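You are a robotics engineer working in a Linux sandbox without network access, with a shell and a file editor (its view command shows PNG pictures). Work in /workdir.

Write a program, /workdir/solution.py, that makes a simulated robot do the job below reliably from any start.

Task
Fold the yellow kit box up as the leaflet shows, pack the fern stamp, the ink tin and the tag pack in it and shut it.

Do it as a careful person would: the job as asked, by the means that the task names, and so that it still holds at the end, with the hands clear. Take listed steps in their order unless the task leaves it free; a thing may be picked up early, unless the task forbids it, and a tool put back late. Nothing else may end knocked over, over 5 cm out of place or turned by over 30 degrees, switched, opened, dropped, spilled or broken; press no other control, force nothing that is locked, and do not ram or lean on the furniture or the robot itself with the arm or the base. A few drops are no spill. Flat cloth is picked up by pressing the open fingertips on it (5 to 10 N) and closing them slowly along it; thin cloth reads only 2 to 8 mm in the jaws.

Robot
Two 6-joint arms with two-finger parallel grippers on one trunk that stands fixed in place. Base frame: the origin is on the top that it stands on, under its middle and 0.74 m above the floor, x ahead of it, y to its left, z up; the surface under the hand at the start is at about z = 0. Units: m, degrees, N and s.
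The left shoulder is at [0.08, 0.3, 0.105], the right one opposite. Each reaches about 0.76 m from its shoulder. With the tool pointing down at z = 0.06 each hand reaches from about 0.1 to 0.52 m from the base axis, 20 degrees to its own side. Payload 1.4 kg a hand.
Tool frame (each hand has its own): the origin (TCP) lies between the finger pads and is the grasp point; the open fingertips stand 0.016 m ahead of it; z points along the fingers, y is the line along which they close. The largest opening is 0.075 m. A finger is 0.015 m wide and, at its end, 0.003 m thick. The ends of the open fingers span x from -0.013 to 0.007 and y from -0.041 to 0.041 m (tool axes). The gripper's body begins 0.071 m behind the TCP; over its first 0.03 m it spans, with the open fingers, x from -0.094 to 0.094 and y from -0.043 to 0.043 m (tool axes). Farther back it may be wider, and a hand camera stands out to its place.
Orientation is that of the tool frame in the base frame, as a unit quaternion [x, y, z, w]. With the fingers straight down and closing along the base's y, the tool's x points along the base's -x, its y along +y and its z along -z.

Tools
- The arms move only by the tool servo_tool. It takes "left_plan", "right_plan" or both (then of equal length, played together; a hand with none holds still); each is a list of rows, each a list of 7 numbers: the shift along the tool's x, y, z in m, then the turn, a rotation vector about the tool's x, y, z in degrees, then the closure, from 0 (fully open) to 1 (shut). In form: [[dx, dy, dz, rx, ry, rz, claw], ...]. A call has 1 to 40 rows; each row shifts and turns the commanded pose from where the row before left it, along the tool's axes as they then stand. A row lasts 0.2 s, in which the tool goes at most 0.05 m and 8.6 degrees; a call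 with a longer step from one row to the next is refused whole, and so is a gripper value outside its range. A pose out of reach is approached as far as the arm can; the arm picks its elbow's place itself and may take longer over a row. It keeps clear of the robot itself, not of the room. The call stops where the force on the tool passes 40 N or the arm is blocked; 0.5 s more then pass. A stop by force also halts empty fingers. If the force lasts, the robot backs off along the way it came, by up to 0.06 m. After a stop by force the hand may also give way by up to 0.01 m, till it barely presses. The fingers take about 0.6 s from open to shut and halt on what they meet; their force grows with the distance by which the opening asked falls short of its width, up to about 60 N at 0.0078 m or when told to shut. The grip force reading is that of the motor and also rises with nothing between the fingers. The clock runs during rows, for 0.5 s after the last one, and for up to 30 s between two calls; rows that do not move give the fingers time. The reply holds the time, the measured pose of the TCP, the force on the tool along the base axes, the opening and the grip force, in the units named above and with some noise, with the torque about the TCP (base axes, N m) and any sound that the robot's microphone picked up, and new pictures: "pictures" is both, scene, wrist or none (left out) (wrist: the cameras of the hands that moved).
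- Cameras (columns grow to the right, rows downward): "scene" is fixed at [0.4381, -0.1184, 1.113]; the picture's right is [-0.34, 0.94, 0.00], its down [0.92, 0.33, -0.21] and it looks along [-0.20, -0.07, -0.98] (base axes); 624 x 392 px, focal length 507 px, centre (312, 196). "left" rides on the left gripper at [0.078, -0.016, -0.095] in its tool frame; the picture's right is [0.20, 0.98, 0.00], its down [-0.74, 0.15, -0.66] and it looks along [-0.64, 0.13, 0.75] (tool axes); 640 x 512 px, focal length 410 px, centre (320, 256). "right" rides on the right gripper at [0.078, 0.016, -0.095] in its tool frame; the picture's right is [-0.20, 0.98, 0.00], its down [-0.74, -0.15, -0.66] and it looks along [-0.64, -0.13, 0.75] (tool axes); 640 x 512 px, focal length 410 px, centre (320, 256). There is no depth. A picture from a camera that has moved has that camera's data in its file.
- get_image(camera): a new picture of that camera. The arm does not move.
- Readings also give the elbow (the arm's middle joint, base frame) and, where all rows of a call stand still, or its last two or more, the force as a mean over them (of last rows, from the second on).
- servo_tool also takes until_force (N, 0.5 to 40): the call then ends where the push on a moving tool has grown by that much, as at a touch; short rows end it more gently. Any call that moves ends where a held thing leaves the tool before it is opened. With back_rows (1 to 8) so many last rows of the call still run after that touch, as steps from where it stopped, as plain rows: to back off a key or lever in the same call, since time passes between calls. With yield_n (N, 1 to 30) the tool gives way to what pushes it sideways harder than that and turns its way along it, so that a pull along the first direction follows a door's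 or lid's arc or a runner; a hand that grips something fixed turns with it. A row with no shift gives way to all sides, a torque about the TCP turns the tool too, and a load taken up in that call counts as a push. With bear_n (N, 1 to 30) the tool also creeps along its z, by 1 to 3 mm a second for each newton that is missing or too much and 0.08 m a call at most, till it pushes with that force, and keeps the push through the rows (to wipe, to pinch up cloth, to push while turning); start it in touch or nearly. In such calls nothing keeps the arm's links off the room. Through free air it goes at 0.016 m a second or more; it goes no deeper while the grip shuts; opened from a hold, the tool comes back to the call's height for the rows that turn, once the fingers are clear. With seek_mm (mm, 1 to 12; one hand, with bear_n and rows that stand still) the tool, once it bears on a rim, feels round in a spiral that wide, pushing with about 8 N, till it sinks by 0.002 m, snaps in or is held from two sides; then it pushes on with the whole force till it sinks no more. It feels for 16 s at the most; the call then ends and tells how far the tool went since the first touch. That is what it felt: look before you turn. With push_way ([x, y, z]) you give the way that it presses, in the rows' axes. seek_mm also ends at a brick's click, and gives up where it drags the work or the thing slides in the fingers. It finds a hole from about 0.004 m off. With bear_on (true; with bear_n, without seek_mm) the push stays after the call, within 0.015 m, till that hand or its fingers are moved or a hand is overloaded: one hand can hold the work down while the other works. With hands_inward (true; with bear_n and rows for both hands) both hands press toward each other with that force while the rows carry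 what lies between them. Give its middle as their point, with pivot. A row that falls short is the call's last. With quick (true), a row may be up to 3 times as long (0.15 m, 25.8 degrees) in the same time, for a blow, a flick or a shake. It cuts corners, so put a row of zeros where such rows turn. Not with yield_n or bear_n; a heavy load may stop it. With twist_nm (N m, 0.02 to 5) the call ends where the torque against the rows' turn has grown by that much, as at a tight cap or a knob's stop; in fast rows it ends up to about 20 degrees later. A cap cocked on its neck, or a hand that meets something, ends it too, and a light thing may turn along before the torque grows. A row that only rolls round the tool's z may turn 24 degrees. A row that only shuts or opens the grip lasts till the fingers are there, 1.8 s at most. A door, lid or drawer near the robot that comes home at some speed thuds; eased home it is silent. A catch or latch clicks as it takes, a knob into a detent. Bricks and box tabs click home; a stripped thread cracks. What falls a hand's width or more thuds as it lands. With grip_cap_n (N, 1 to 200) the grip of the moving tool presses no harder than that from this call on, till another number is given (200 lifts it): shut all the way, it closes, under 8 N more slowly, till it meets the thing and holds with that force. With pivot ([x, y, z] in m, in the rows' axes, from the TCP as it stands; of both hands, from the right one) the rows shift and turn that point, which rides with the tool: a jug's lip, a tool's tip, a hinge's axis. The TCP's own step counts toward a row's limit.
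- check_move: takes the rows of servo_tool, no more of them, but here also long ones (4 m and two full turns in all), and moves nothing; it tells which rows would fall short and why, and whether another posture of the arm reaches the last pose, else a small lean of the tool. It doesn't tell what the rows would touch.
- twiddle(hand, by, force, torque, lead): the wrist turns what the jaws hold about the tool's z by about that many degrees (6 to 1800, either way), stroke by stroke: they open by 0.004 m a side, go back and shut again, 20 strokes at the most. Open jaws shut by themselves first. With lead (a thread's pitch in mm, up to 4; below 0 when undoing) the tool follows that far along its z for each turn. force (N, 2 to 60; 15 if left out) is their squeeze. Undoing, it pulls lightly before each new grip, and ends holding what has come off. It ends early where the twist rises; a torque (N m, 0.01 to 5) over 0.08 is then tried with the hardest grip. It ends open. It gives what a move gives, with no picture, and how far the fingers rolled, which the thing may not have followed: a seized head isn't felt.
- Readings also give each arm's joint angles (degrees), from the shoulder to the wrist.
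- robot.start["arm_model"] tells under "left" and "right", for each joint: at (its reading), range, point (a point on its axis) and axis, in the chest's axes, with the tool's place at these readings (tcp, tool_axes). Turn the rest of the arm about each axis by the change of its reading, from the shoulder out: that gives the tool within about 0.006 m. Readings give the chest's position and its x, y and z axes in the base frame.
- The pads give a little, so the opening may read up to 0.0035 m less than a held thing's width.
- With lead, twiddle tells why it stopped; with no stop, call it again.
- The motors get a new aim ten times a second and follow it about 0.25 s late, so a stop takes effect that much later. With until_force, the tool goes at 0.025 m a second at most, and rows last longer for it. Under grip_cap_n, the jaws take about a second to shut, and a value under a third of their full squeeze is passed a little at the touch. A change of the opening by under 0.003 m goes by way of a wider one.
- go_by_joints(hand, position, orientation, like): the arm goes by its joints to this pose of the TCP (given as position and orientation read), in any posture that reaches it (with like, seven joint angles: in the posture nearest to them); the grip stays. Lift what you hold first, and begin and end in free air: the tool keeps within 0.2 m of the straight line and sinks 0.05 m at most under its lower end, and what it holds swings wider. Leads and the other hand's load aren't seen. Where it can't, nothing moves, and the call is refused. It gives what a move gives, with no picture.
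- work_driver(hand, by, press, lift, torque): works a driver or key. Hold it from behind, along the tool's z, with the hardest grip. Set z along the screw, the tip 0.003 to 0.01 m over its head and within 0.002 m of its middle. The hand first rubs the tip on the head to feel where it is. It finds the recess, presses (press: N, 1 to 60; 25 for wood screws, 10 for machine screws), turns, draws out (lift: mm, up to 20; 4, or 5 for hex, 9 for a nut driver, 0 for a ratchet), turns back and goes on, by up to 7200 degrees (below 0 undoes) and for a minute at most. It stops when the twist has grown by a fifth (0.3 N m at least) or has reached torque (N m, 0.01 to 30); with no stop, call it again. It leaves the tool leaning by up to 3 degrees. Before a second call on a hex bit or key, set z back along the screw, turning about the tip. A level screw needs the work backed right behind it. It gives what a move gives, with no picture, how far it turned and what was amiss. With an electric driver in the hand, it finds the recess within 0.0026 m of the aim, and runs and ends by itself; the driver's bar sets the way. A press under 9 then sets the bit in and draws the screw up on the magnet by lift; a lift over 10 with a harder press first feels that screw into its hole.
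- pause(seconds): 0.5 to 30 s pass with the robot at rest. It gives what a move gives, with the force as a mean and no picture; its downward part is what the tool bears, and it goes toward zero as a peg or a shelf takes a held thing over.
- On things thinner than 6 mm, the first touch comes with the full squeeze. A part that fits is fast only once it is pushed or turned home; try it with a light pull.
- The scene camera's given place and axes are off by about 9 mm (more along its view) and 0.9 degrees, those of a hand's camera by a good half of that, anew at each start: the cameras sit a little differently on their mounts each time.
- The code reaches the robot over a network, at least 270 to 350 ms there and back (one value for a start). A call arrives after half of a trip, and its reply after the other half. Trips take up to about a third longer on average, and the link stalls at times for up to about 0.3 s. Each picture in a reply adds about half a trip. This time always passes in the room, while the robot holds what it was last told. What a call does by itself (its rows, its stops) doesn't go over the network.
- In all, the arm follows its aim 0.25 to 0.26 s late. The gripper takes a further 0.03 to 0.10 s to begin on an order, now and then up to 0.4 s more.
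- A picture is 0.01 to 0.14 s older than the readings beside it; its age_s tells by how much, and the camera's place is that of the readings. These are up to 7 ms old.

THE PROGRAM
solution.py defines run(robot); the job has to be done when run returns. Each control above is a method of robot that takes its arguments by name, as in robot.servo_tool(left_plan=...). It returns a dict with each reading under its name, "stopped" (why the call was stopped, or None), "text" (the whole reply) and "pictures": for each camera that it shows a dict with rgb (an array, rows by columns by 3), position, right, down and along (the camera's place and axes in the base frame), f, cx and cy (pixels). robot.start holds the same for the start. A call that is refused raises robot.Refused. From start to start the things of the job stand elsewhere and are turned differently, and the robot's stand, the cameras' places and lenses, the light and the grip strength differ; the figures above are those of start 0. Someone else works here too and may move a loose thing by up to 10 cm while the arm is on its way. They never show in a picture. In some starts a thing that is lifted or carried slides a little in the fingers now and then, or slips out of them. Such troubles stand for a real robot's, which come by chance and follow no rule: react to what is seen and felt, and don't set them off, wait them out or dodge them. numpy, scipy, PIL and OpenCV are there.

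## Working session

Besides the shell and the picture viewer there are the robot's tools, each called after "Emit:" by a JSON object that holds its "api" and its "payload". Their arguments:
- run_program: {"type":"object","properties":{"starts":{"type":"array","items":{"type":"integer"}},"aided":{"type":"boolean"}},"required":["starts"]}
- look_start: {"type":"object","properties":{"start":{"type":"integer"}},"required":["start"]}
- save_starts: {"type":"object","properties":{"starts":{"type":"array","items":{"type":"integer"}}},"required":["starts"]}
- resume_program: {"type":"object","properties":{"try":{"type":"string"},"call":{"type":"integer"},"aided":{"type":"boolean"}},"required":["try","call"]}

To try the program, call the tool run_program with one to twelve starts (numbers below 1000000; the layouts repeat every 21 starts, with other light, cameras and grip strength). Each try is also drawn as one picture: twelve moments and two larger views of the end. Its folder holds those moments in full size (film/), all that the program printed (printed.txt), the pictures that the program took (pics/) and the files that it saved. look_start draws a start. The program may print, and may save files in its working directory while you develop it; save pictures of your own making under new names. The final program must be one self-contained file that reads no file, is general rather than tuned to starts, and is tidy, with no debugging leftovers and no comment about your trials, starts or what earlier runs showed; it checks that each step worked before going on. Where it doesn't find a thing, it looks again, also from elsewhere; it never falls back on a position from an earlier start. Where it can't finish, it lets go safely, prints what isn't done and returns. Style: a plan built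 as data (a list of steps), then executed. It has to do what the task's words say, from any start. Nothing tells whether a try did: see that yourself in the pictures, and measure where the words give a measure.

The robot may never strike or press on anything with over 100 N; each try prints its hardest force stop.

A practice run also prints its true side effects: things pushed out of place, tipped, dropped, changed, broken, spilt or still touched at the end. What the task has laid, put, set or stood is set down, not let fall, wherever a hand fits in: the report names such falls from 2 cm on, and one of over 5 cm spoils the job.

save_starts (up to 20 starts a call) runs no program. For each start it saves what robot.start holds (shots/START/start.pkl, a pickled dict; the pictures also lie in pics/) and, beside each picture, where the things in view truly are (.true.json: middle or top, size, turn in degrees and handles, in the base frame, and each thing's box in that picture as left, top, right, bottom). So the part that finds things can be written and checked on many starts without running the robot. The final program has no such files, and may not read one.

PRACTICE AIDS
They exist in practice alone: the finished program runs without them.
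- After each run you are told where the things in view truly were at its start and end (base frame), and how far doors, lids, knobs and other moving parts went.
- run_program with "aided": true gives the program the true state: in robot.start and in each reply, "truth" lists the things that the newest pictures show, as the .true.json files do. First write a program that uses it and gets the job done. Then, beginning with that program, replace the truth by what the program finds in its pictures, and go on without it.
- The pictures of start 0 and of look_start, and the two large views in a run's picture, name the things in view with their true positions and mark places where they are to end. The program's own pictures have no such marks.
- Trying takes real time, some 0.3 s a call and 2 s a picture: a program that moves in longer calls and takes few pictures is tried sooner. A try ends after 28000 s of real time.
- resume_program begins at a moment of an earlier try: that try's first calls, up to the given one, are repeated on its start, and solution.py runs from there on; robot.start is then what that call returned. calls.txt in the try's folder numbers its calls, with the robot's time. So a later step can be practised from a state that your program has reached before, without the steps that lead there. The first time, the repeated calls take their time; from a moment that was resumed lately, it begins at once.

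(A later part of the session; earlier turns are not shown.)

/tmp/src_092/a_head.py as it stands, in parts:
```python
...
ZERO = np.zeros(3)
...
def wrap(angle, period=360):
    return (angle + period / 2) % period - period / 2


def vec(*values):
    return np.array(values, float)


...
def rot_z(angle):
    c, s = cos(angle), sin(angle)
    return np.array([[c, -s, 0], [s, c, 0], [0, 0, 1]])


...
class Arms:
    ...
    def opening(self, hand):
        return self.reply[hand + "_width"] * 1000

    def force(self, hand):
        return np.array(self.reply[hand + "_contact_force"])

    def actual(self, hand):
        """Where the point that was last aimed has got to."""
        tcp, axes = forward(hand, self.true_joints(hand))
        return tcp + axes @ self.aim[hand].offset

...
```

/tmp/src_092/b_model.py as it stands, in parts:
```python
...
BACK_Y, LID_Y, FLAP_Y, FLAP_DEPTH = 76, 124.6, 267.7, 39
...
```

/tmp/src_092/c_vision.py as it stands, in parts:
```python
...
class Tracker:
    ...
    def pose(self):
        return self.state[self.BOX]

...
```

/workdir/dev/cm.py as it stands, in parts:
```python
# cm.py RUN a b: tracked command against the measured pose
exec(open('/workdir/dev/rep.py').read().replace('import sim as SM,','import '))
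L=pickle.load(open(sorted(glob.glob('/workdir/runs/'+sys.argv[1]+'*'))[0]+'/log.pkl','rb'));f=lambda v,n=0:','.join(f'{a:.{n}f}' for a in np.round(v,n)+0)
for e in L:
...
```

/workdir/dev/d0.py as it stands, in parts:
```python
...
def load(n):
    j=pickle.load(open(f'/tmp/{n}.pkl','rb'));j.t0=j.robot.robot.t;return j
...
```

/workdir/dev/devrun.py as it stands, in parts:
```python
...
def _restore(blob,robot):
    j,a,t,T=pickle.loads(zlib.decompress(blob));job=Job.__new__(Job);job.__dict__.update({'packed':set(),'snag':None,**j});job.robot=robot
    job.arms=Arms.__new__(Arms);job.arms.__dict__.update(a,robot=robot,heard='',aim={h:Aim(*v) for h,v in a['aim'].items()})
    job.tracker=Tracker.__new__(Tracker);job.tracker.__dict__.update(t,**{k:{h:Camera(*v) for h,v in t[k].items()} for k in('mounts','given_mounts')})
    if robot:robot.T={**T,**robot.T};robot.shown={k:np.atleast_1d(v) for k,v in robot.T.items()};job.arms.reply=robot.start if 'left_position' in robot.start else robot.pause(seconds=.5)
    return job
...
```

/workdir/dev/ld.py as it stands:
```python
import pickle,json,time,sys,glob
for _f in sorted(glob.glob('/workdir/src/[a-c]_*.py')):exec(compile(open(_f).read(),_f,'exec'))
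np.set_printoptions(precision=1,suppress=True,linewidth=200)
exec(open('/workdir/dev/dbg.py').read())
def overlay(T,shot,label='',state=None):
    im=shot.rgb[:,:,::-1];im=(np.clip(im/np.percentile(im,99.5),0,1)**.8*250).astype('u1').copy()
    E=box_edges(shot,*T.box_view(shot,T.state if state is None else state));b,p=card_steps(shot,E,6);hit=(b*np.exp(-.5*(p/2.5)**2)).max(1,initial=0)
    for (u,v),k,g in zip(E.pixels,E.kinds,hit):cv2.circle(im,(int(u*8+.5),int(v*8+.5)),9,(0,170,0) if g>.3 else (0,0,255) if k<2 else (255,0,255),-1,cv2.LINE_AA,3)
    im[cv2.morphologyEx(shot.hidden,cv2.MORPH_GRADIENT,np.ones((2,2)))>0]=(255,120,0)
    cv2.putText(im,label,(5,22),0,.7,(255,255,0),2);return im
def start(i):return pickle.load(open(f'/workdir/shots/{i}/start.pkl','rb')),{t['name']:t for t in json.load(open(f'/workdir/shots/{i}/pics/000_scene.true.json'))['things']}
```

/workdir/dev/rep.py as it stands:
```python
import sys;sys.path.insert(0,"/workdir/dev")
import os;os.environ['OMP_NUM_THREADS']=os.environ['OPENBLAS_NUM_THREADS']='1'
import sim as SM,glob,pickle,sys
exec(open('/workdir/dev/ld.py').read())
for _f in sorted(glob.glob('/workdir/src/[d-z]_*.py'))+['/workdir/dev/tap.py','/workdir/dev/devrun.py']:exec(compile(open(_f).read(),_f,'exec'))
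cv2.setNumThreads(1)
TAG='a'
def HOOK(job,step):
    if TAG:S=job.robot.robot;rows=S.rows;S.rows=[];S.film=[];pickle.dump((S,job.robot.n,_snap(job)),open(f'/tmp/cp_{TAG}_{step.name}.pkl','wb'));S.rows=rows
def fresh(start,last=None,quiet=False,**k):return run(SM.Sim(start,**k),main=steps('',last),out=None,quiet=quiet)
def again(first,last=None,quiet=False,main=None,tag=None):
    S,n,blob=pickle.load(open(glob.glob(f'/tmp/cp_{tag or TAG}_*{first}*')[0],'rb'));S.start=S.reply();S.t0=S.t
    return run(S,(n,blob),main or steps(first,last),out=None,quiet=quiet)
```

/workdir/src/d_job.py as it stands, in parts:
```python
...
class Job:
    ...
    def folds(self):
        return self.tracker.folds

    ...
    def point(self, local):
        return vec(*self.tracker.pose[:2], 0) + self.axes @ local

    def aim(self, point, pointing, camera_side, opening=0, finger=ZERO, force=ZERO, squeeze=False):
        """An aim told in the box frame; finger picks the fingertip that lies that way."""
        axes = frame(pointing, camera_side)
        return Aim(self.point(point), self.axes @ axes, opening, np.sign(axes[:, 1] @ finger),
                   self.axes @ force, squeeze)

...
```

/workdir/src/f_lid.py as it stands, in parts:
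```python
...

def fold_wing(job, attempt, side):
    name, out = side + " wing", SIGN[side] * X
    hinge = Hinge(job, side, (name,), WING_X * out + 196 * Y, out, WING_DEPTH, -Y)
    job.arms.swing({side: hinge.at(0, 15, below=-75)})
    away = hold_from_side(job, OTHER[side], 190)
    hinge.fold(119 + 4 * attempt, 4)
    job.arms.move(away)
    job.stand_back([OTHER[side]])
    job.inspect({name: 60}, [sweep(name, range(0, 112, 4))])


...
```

```bash
cd /workdir; cat > t <<'E'
#!/bin/bash
# t RUN from_pattern [to_pattern]: part of out.txt, short
cd /workdir; sed -n "/== .*$2/,/== .*${3:-end t}/p" runs/$1/out.txt | sed -E 's/(stamp|tin|pack|board|t-shirt|IW|WT|[LR][FB]E|[LR]S)=[^ ]* //g; s/ t[0-9]+ / /; s/ +$//' | cut -c1-170
E
chmod +x t; ./t 092_start28 tuck | head -24; echo; ./t 092_start35 'crease the flap' 'left wing' | tail -5; ./t 092_start35 tuck | tail -12
```

```text
== @574 tuck the wings in [28m]
   @577 see1 0.84 -9.1,1.1,1.5
#580 hold_front_wall lF0,0,0 w9  box=312,-46,2,-89,0
   @582 see1 0.84 -7.6,-0.9,-1.0
#586 tip_lid rF-1,-1,-2 w0  box=312,-44,2,-87,0 BW=90 L=15
#587 tip_lid rF1,0,0 w75  box=310,-46,2,-88,0
#588 tip_lid lF-1,0,1 w27
#589 tip_lid rF0,-1,-1 w75  L=32
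#590 tip_lid lF0,-1,1 w26  box=309,-46,2,-90,0
#593 both lF-1,4,-1 w0 rF2,-2,0 w75  box=302,-48,2,-91,0 LLW=102 L=29 RLW=99
#594 both lF-1,3,0 w0 rF0,-2,1 w75  box=307,-51,2,-92,0 L=40
#595 both lF0,0,-1 w0 rF-1,0,0 w75  box=279,-75,2,-91,0 BW=66 LLW=60 L=23 RLW=60
#596 stand_back lF1,0,0 w0 rF1,0,2 w4  box=219,-82,2,-121,0 BW=82 L=27
   @600 see3 0.06 85.4,36.1,32.0 BW~87(80) L~58(26) LLW~87(60) RLW~87(60)
   @600 see3 0.06 85.4,36.1,32.0 BW~90(80) L~48(26) LLW~58 RLW~63(60)
   @600 see3 0.61 -6.9,0.8,-0.4 BW~82 L~25 LLW~111(60) RLW~81(60)
#601 tip_lid rF-1,1,0 w0  box=220,-78,2,-121,0 BW=46 L=18
   @603 see1 0.73 -8.8,1.4,1.9 BW~82(46) L~25(18) LLW~112(60) RLW~81(60)
#607 hold_front_wall lF0,1,1 w9
#608 hold_front_wall lF-1,0,-1 w9  box=307,-52,2,-92,0
   @609 see1 0.42 -2.0,2.0,2.0 BW~82(46) L~25(18) LLW~112(60) RLW~81(60)
tuck the wings in: the box is not where it was
#611 let_go lF0,0,0 w23
   @621 see3 0.87 -5.6,3.1,0.1 BW~53(46) L~9(18) LLW~111(60) RLW~77(60)

#316 fold rF6,-1,2 w0  LF=108
#317 fold rF5,0,4 w0  LF=130
#319 fold rF3,0,1 w0  LF=76
   @326 see3 0.93 -3.2,2.3,1.2 IW~184(179) LF~87(76)
== @326 crease the left wing [17m]
#659 inspect  BW=90
   @660 see3 0.84 0.1,4.8,1.8 BW~89 L~63(61) LLW~87 RLW~87
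== @660 shut the lid [33m]
   @662 see1 0.88 -0.8,8.4,0.9
#664 settle rF-1,1,0 w68  LF=78
#665 settle rF-1,0,0 w68  LF=81
#666 shut_lid rF-2,0,9 w49  box=297,-59,2,-84,0 L=84 LF=53
#669 shut_lid rF-1,-2,11 w0  BW=88 L=91 LF=-12
#670 shut_lid  L=93 LF=-29
#671 shut_lid rF0,0,-1 w0  LF=-6
   @677 see3 0.76 0.9,4.1,1.8 BW~90(87) L~89(92) LF~74(-6)
== @677 end t=1461.4
```

```bash
cd /workdir; cat > /tmp/q.py <<'E'
exec(open('/workdir/dev/rep.py').read().replace('import sim as SM,','import '))
f=lambda v,n=0:','.join(f'{a:.{n}f}' for a in np.round(v,n)+0)
for d in sorted(glob.glob('/workdir/runs/'+sys.argv[1]+'*')):
    L=pickle.load(open(d+'/log.pkl','rb'));E=[e for e in L if e['tag'] in sys.argv[2].split(',')][:int(sys.argv[3])];o=d[-2:]
    for e in E[int(sys.argv[4]):]:
        j=_restore(e['keep'],None);T=e['T'];b=T['box'];o+=f" |{f((np.r_[b[:2],0]-j.point(ZERO))@j.axes)[:-2]},{wrap(b[3]-j.tracker.pose[2]):.0f} "+'/'.join(f"{T[k]:.0f}" for k in sys.argv[5:])
    print(o)
E
python3 /tmp/q.py 092 tip_lid,both 11 3 BW L
```

```text
21 |-7,3,2 90/15 |-5,1,2 90/17 |-4,0,-0 90/16 |-3,0,-1 90/33 |-3,0,-2 90/33 |1,-5,-7 89/31 |4,-2,-10 90/42 |21,-5,7 88/46
22 |-4,-12,1 90/17 |-3,-14,0 90/20 |-4,-15,-1 90/18 |-2,-14,-3 90/36 |-3,-14,-4 90/35 |-6,-18,-4 90/33 |-3,-15,-7 90/43 |18,-13,-2 90/60
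23 |-9,2,3 90/15 |-8,0,2 90/17 |-7,-2,1 90/15 |-7,-2,-0 90/32 |-7,-1,-0 90/32 |-9,-7,-1 90/30 |-6,-4,-2 90/41 |12,-5,3 90/60
24 |-2,-10,1 91/15 |-1,-11,0 90/17 |-1,-13,-1 90/16 |-1,-13,-1 90/33 |-2,-12,-2 90/33 |2,-19,-9 88/30 |6,-17,-10 90/41 |20,-15,4 90/46
25 |1,-8,2 91/15 |2,-9,1 90/18 |3,-9,-0 90/17 |3,-9,-0 90/34 |2,-8,-1 90/34 |-6,-16,1 90/32 |-3,-12,-0 90/42 |16,-7,7 90/50
27 |0,-1,1 90/15 |2,-3,-0 90/16 |2,-4,-2 90/15 |2,-3,-2 90/32 |1,-3,-3 90/32 |-2,-6,-3 90/31 |1,-2,-6 90/42 |16,-2,-2 90/61
28 |-2,8,2 90/15 |0,6,1 90/16 |0,5,-0 90/15 |0,5,-0 90/32 |0,5,-1 90/32 |2,-2,-2 90/29 |5,2,-3 90/40 |29,-26,-2 66/23
33 |-1,5,1 90/15 |0,4,1 90/19 |2,3,-3 90/17 |4,4,-4 90/35 |3,4,-4 90/35 |0,2,-4 88/33 |4,5,-7 90/44 |21,3,-3 90/63
35 |1,3,-0 91/17 |2,2,-0 90/20 |2,-1,-1 90/18 |2,0,-2 90/34 |2,0,-2 90/34 |3,-7,-2 90/31 |5,-3,-3 90/43 |22,-18,-5 69/26
40 |-5,1,2 90/16 |-4,0,1 90/18 |-4,-3,-0 90/17 |-4,-3,-0 90/33 |-4,-2,-1 90/33 |-2,-10,-2 90/30 |-1,-7,-2 90/42 |12,-6,1 88/48
```

```bash
cd /workdir; cp /tmp/q.py dev/q.py; cat > /tmp/q2.py <<'E'
exec(open('/workdir/dev/rep.py').read().replace('import sim as SM,','import '))
f=lambda v,n=0:','.join(f'{a:.{n}f}' for a in np.round(v,n)+0)
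for d in sorted(glob.glob('/workdir/runs/092*')+glob.glob('/workdir/runs/085*')):
    L=pickle.load(open(d+'/log.pkl','rb'));E=[e for e in L if e['tag']=='fold' and e['T'].get('LF',0)>100 and e['T'].get('LLW',0)<10]
    if not E:continue
    e=max(E,key=lambda e:e['T']['LF']);j=_restore(e['keep'],None);A=j.arms;A.reply=e['r'];B=j.axes;O=j.point(FLAP_Y*Y);b=e['T']['box'];Ot=vec(b[0],b[1],0)+rot_z(b[3])@(FLAP_Y*Y)
    r=[x for x in L if x['n']<e['n'] and x['tag']=='rub_up'][-1]
    n=[x for x in L if x['n']>e['n'] and x['tag']=='fold_wing'][0];k=_restore(n['keep'],None)
    o=f"{d[-2:]} peak {e['T']['LF']:.0f} rest {n['T']['LF']:.0f} est {k.folds['flap']:.0f} aim {f((A.aim['right'].point-O)@B)} act {f((A.actual('right')-O)@B)} true {f((A.actual('right')-Ot)@B)} F {f(A.force('right')@B)}"
    S_=[x for x in L if x['tag']=='shut_lid']
    if len(S_)>2:
        e=S_[2];j=_restore(e['keep'],None);A=j.arms;A.reply=e['r'];b=e['T']['box'];o+=f" | shut aim {f((A.aim['right'].point-j.point(ZERO))@j.axes)} act {f((A.actual('right')-j.point(ZERO))@j.axes)} w{A.opening('right'):.0f} dbox {f((np.r_[b[:2]-S_[1]['T']['box'][:2],0])@j.axes)} "+'/'.join(f"{e['T'][k]:.0f}" for k in('BW','L','LF'))
    print(o)
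E
python3 /tmp/q2.py
```

```text
11 peak 172 rest 102 est 114 aim 45,-24,13 act 46,-30,7 true 55,-19,7 F 0,2,4
13 peak 163 rest 96 est 96 aim 45,-24,13 act 47,-20,10 true 48,-28,10 F 0,3,3
15 peak 154 rest 90 est 118 aim 45,-23,15 act 45,-29,19 true 46,-27,19 F 0,2,2
16 peak 172 rest 102 est 100 aim 45,-25,12 act 44,-30,10 true 37,-33,10 F -1,3,4
17 peak 164 rest 96 est 110 aim 45,-23,15 act 46,-23,10 true 47,-28,10 F -1,4,2
18 peak 152 rest 89 est 92 aim 45,-23,15 act 46,-21,14 true 46,-10,14 F 0,4,2
20 peak 172 rest 102 est 118 aim 45,-24,13 act 45,-23,7 true 34,-13,7 F 0,4,5
t7 peak 149 rest 87 est 117 aim 45,-23,15 act 45,-20,15 true 46,-27,15 F 0,4,2
21 peak 164 rest 97 est 119 aim 45,-23,15 act 42,-24,10 true 52,-26,10 F 0,3,4 | shut aim 0,-15,68 act 2,-15,70 w50 dbox 0,-2,0 86/83/114
22 peak 164 rest 97 est 96 aim 45,-23,15 act 47,-26,11 true 50,-12,11 F 0,3,3 | shut aim 0,-15,68 act 0,-15,71 w50 dbox 0,-2,0 86/83/109
23 peak 156 rest 92 est 95 aim 45,-23,15 act 48,-25,14 true 55,-28,14 F 0,2,2 | shut aim 0,-15,68 act -1,-18,66 w50 dbox 0,-2,0 87/86/106
24 peak 156 rest 92 est 117 aim 45,-24,13 act 47,-24,14 true 47,-16,14 F 0,2,2 | shut aim 0,-15,68 act 0,-14,70 w51 dbox 1,-4,0 86/83/110
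25 peak 169 rest 99 est 97 aim 45,-23,15 act 46,-21,8 true 45,-15,8 F 0,3,3 | shut aim 0,-15,68 act 1,-13,74 w51 dbox 0,-4,0 86/80/116
27 peak 168 rest 99 est 97 aim 45,-24,13 act 45,-20,9 true 45,-20,9 F 0,3,3 | shut aim 0,-15,68 act 3,-23,59 w49 dbox 1,-4,0 89/88/102
28 peak 172 rest 102 est 102 aim 45,-24,13 act 47,-31,12 true 40,-42,12 F 0,3,3
33 peak 146 rest 86 est 110 aim 45,-23,15 act 46,-16,13 true 46,-22,13 F 0,5,3 | shut aim 0,-15,68 act 0,-23,61 w49 dbox 0,-1,0 90/85/94
35 peak 130 rest 76 est 87 aim 45,-23,15 act 43,-13,14 true 38,-12,14 F 1,5,4 | shut aim 0,-15,68 act 1,-25,66 w49 dbox -1,3,0 90/84/53
40 peak 166 rest 98 est 114 aim 45,-23,15 act 45,-21,9 true 51,-22,9 F 0,4,3 | shut aim 0,-15,68 act 1,-17,67 w50 dbox 1,-4,0 87/85/108
```

```bash
cd /workdir; grep -n -A62 '^    def update' src/c_vision.py | cut -d- -f2- | cut -c1-170; grep -n -A12 'def expect_folds' src/c_vision.py | cut -d- -f2-; ./t 092_start33 'left wing' 'right wing' | head -30
```

```text
388:    def update(self, shots, doubts=(), reach=50):
        """Fit the estimate to pictures; doubts lists, fold by fold, other states worth trying."""
        for shot in shots:
            self.mark_arms(shot)
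        for indices in self.OFFSETS.values():
            self.cov[indices, indices] += (.03 * self.OFFSET_SPREAD) ** 2
        fit, state, cov = self.fit(shots, reach)
        better = {}
        for options in doubts:
            states = [state] + [self.with_folds(state, option) for option in options]
            choice = np.argmax([self.support(shots, s) - 4 * (s is not state) for s in states])
            if choice:
                state = states[choice]
                better.update(options[choice - 1])
        if better:
            self.expect_folds(better, 4)
            fit, state, cov = self.fit(shots, reach)
        if fit.share > .5:
            self.state, self.cov = state, cov
        return fit.share

    def with_folds(self, state, folds):
        state = state.copy()
        state[self.ANGLES[[FOLDS.index(name) for name in folds]]] = list(folds.values())
        return state

302:    def expect_folds(self, folds, spread=6):
        for name, angle in folds.items():
            self.reset(self.ANGLES[FOLDS.index(name)], angle, spread)

    def camera(self, shot, state=None, error=np.zeros(6)):
        state = self.state if state is None else state
        if shot.name == "scene":
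            return shot.camera.nudged(state[self.SCENE]).nudged(error, vec(*state[:2], 0))
        given = self.given_mounts[shot.name]
        axes = shot.camera.axes.T @ given.axes
        read = inverse(shot.name, shot.camera.place - axes @ given.place, axes)[0]
        tcp, axes = forward(shot.name, read + state[self.OFFSETS[shot.name]])
        return self.mounts[shot.name].carried(axes, tcp).nudged(error, tcp)
== @385 crease the left wing [27m]
   @388 see1 0.68 -6.3,-0.4,-0.3 LF~109(86)
   @393 see1 0.55 -9.0,0.4,-0.3 LF~107(86)
#395 rub_up lF-2,9,-1 w0  LLW=5
#396 lift_edge lF3,-1,1 w0  LLW=0
#397 rub_up lF1,9,-2 w0  LLW=13
#398 lift_edge
#399 lift_edge lF0,0,-1 w0  LLW=0
   @400 see1 0.57 -7.4,2.0,-0.2 LF~105(86) LLW~-2
   @409 see1 0.56 -6.7,1.4,-0.1 LF~103(86) LLW~-2(0)
   @417 see1 0.94 -8.2,1.8,-0.1 LLW~-2
#420 rub_up lF-1,9,-1 w0  LLW=8
#421 lift_edge lF2,-2,0 w0  LLW=1
#422 rub_up lF3,7,-3 w0  LLW=16
#424 lift_edge lF1,-1,1 w0  LLW=2
   @425 see1 0.94 -8.3,2.3,-0.3 LLW~2
#428 rub_up lF-2,9,-1 w0  LLW=10
#429 lift_edge lF1,1,0 w0  LLW=4
#430 rub_up lF4,6,-1 w0  LLW=17
#432 lift_edge lF0,-1,1 w0  LLW=5
   @433 see1 0.94 -7.6,2.6,-0.5 LLW~4
#439 rub_up lF2,6,-2 w0  LLW=20
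#441 lift_edge lF-2,0,0 w0  LLW=6
   @442 see1 0.94 -8.5,3.2,-0.3 LLW~6
#447 rub_up lF4,4,-1 w0  LLW=18
#449 lift_edge lF3,-2,2 w0  LLW=8
crease the left wing: the edge slips off the fingers
   @460 see3 0.90 -5.4,0.5,-0.3 LLW~7
   @463 see1 0.94 -6.3,-0.9,-0.5
   @468 see1 0.94 -9.6,0.4,-0.6
```

```bash
cd /workdir; wc -l src/*.py; cat src/f_lid.py
```

```text
  355 src/a_head.py
  134 src/b_model.py
  413 src/c_vision.py
  372 src/d_job.py
  278 src/e_fold.py
  185 src/f_lid.py
  209 src/g_goods.py
   84 src/z_plan.py
 2030 total


# ---------------------------------------------------------------- the lid

LID_SHAPES = [{"back wall": a, "lid": b} for a in range(0, 91, 6) for b in range(max(0, a - 54), min(a + 19, 100), 6)]


def fold_flap(job, attempt):
    away = hold_down(job, "left", (-33, 162), rot_x(18) @ lean(-X, 35), -X, 0, 22)
    hinge = Hinge(job, "right", ("flap",), FLAP_Y * Y, Y, FLAP_DEPTH, X, 25, 10)
    hinge.lift_edge(15)     # in line with the holding hand, or the box would turn
    hinge._replace(crease=vec(45, FLAP_Y, 0), aside=30).fold(154 + 4 * attempt, 5.5)
    job.stand_back(["right"])
    job.arms.move(away)
    job.inspect({"flap": 96}, [sweep("flap", range(0, 120, 4))])


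def fold_wing(job, attempt, side):
    name, out = side + " wing", SIGN[side] * X
    hinge = Hinge(job, side, (name,), WING_X * out + 196 * Y, out, WING_DEPTH, -Y)
    job.arms.swing({side: hinge.at(0, 15, below=-75)})
    away = hold_from_side(job, OTHER[side], 190)
    hinge.fold(119 + 4 * attempt, 4)
    job.arms.move(away)
    job.stand_back([OTHER[side]])
    job.inspect({name: 60}, [sweep(name, range(0, 112, 4))])


def on_lid(wall, lid, reach, depth):
    """A point so far along the lid from its crease and so far inside it."""
    return BACK_Y * Y + CARD / 2 * Z + rot_x(wall) @ ((LID_Y - BACK_Y) * Y + rot_x(lid) @ (0, reach, depth))


def lid_folds(job):
    return vec(job.folds["back wall"], job.folds["lid"])


def inspect_lid(job, wall, lid, wings=None):
    job.inspect({"back wall": wall, "lid": lid, **{hand + " wing": wings for hand in HANDS if wings}}, [LID_SHAPES])


def by_lid(job, reach, folds, gap, behind=-5, squeeze=0, push=0):
    """An aim for the closed right hand at the lid's side."""
    slope = sum(folds)
    return job.aim(on_lid(*folds, reach, -behind) + (WING_X + gap) * X, lean(X, np.interp(slope, (30, 80), (52, 42))),
                   -Y, force=rot_x(slope) @ (-squeeze, 0, push))


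def raise_back_wall(job, attempt):
    """Rub the lid's side up till a finger fits behind it, and push it near the back wall, so that this wall gives."""
    arms, hand, at = job.arms, "right", partial(by_lid, job, 45)
    arms.swing({hand: at(lid_folds(job), 50).but(70 * Z)})
    away = hold_down(job, "left", (-22, -22), lean(-Y, 26), -Y, 64, 20)
    job.glance(hand)
    for squeeze in (5, 6.5, 8):
        start = lid_folds(job)
        if start[0] < 15:
            arms.move({hand: at(start, 22)})
            arms.settle([hand], 2)
            arms.move({hand: [at(start, 6)] + [at(start + (rise, 0), 4, -5, squeeze, min(1.5, rise / 8))
                                              for rise in range(0, 61, 10)]}, step=7)
            arms.wait(3)
            arms.move({hand: [at(start + (45, 0), 8), at(start + (40, 0), 55)]}, step=12)
            job.glance(hand, ["back wall"])
    start = lid_folds(job)
    if start[0] < 15:
        raise Failure("the lid slips off the fingers")
    end = vec(90, max(start[1] + 6, 20 + 3 * attempt))
    arms.move({hand: [at(start, 40, 20), at(start, 14, 20)]})
    arms.settle([hand], 2)
    arms.move({hand: [at(start, -16, 20)] + [at(folds, -16, np.interp(folds[0], (30, 80), (18, 8)), push=1.5)
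                                             for folds in [*np.linspace(start, (90, start[1] + 4), 8), end]]}, step=7)
    arms.wait(4)
    arms.move({hand: [at(end * share, -16, 16) for share in (.85, .7, .55)] + [at(.5 * end, 55, 16)]}, step=12)
    arms.move(away)
    job.stand_back(["left"])
    inspect_lid(job, 50, max(start[1], 8))


def astride_lid(job, lid, gap=27, squeeze=0, rise=0, twist=38, opening=OPEN, wall=90):
    """An aim for the right hand with one finger on the lid and the other's pad across the free edge of the wing."""
    inside = rot_x(wall + lid) @ Z
    across = cos(twist) * X + sin(twist) * inside
    upright = lean(X, atan2(-across[2], across[0]))
    camera_side = np.cross(upright, across)
    span = OPEN * (cos(max(twist, 38)) * X + sin(max(twist, 38)) * inside)
    return job.aim(on_lid(wall, lid, 105, 42 - rise) + (WING_X + gap) * X - span, upright + twist / 150 * camera_side,
                   camera_side, opening, -X, inside * (not rise) - squeeze * X)


def across_wing(job, lid, gap, squeeze=0, rise=0):
    """An aim for the closed left hand across the free edge of its wing."""
    return job.aim(on_lid(90, lid, 100, 46) - (WING_X + gap) * X + rise * Z, lean(-X, 33), -Y, force=squeeze * X)


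def astride_front(job, opening, back=0, tilt=0):
    """An aim for the left hand with a finger on each side of the front wall; tilted, the outer one is a stop."""
    pointing = rot_x(tilt) @ lean(-X, 40)
    return job.aim(vec(15, FRONT_Y + CARD + tilt / 3, 32) - back * pointing, pointing, -X, opening)


def hold_front_wall(job):
    """Take the packed box by its front wall, and back to its place if it has left it."""
    arms, hand = job.arms, "left"
    arms.swing({hand: astride_front(job, 40, 95)})
    job.glance(hand)
    arms.move({hand: astride_front(job, 40, 42)}, grip_cap_n=22)
    arms.settle([hand], 2.5)
    arms.move({hand: [astride_front(job, opening) for opening in (40, 0, 0, 0)]}, step=14)
    if not 3 < arms.opening(hand) < 14:
        raise Failure("the front wall is not in the hand")
    if not lies_at(job, *PACKING):
        job.tracker.expect_pose(8, fitted(job, *PACKING))
        arms.move({hand: astride_front(job, 0)}, step=10)
        job.glance("scene")


def tip_lid(job, ajar):
    """The right hand tips the lid forward and stays on it; the left holds the box till the flap comes near it."""
    def at(folds, gap, push=0):
        reach, behind = (np.interp(sum(folds), (45, 90), span) for span in ((55, 105), (20, 10)))
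        return by_lid(job, reach, folds, gap, behind, push=push)

    arms, start = job.arms, lid_folds(job)
    lid = max(19, start[1] + 5)
    over = partial(astride_lid, job, lid, wall=109 - lid)
    arms.swing({"right": parked("right")})
    hold_front_wall(job)
    arms.swing({"right": at(start, 50).but(60 * Z)})
    job.glance("right")
    arms.move({"right": [at(start, 40), at(start, 16)]})
    arms.settle(["right"], 2)
    way = np.linspace(start, (109 - lid, lid - 3), 8)
    arms.move({"right": [at(start, -18), *[at(folds, -18, folds[0] / 100) for folds in way],
                         over(twist=15, opening=0), over(twist=15), over()]}, step=7)
    arms.move({"left": [astride_front(job, 26, 0, tilt) for tilt in (5, 30)]}, step=14)
    arms.move({"right": [astride_lid(job, ajar + 8)] * 15 + [astride_lid(job, ajar)]}, step=6)
    arms.move({"left": astride_front(job, 26, 70, 30)})


def tuck_wings(job, attempt):
    """Press both wings in and lower the lid till they are between the sides, where their spring holds it."""
    def both(*stages, step=7):
        arms.move({"left": [across_wing(job, *stage[:4]) for stage in stages],
                   "right": [astride_lid(job, *stage) for stage in stages]}, step)

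    arms, ajar, squeeze = job.arms, 36, 6 + attempt / 2
    tip_lid(job, ajar)
    beside = across_wing(job, ajar, 85, rise=20)
    arms.move({"left": [beside.but(job.axes @ (0, -90, 0)), beside, across_wing(job, ajar, 32)]})
    arms.settle(["left"], 2)
    both((ajar, 15), (ajar, 8, squeeze - 2), *[(ajar, 0, squeeze, 0, 45)] * 3)  # the twist makes room for the wing
    both((50, 0, squeeze, 0, 45))
    entered = arms.actual("right")[2] - arms.aim["right"].point[2] < 8
    lid = 66 if entered else 45
    both(*[(lid, 0, squeeze, 0, 42)] * 12, (lid, 25), (lid - 8, 29, 0, 40), (lid - 8, 85, 0, 60), step=10)
    inspect_lid(job, 87, 58, 87)


def shut_lid(job, attempt):
    """One finger presses the lid down while the other curls the flap in behind the front wall."""
    arms, hand = job.arms, "right"

    def on_top(wall, lid, opening, rise=0, press=0, thrust=0, reach=93):
        return job.aim(on_lid(wall, lid, reach, -CARD / 2) + rise * Z, rot_x(9) @ lean(X, 20), X, opening, Y,
                       vec(0, -thrust, -press))

    start, wide, narrow = lid_folds(job), 68, 46 - 3 * attempt
    arms.swing({hand: on_top(*start, wide, 75)})
    job.glance(hand)
    arms.move({hand: on_top(*start, wide, 12)})
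    arms.settle([hand], 2)
    ready = max(70, sum(start) - 90)
    arms.move({hand: [on_top(*start, wide, 0, 1, .5), on_top(90, max(50, sum(start) - 88), wide, 0, 2.5, 1.2),
                      on_top(90, ready, wide, 0, 4, .7), *[on_top(90, ready + 1, narrow, 0, 4, .3)] * 3,
                      on_top(90, 80, narrow, 0, 5, .3)]}, step=6)
    blocked = arms.actual(hand)[2] > on_top(90, 76, narrow).point[2]
    arms.move({hand: [on_top(90, 80, narrow + 8), on_top(90, 80, narrow + 8, 45)]}, step=12)
    if not blocked:
        arms.move({hand: on_top(90, 80, 0, 25, reach=122)})
        arms.move({hand: [on_top(90, lid, 0, 0, press, 1, 122) for lid, press in ((80, 0), (86, 3), (90, 4.5))]}, step=7)
        arms.wait(6)
        arms.move({hand: [on_top(90, 90, 0, rise, reach=122) for rise in (0, 70)]}, step=12)
    arms.move({hand: arms.aim[hand].but(job.axes @ (0, 60, 20))})
    inspect_lid(job, 89, 75 if blocked else 90)
```

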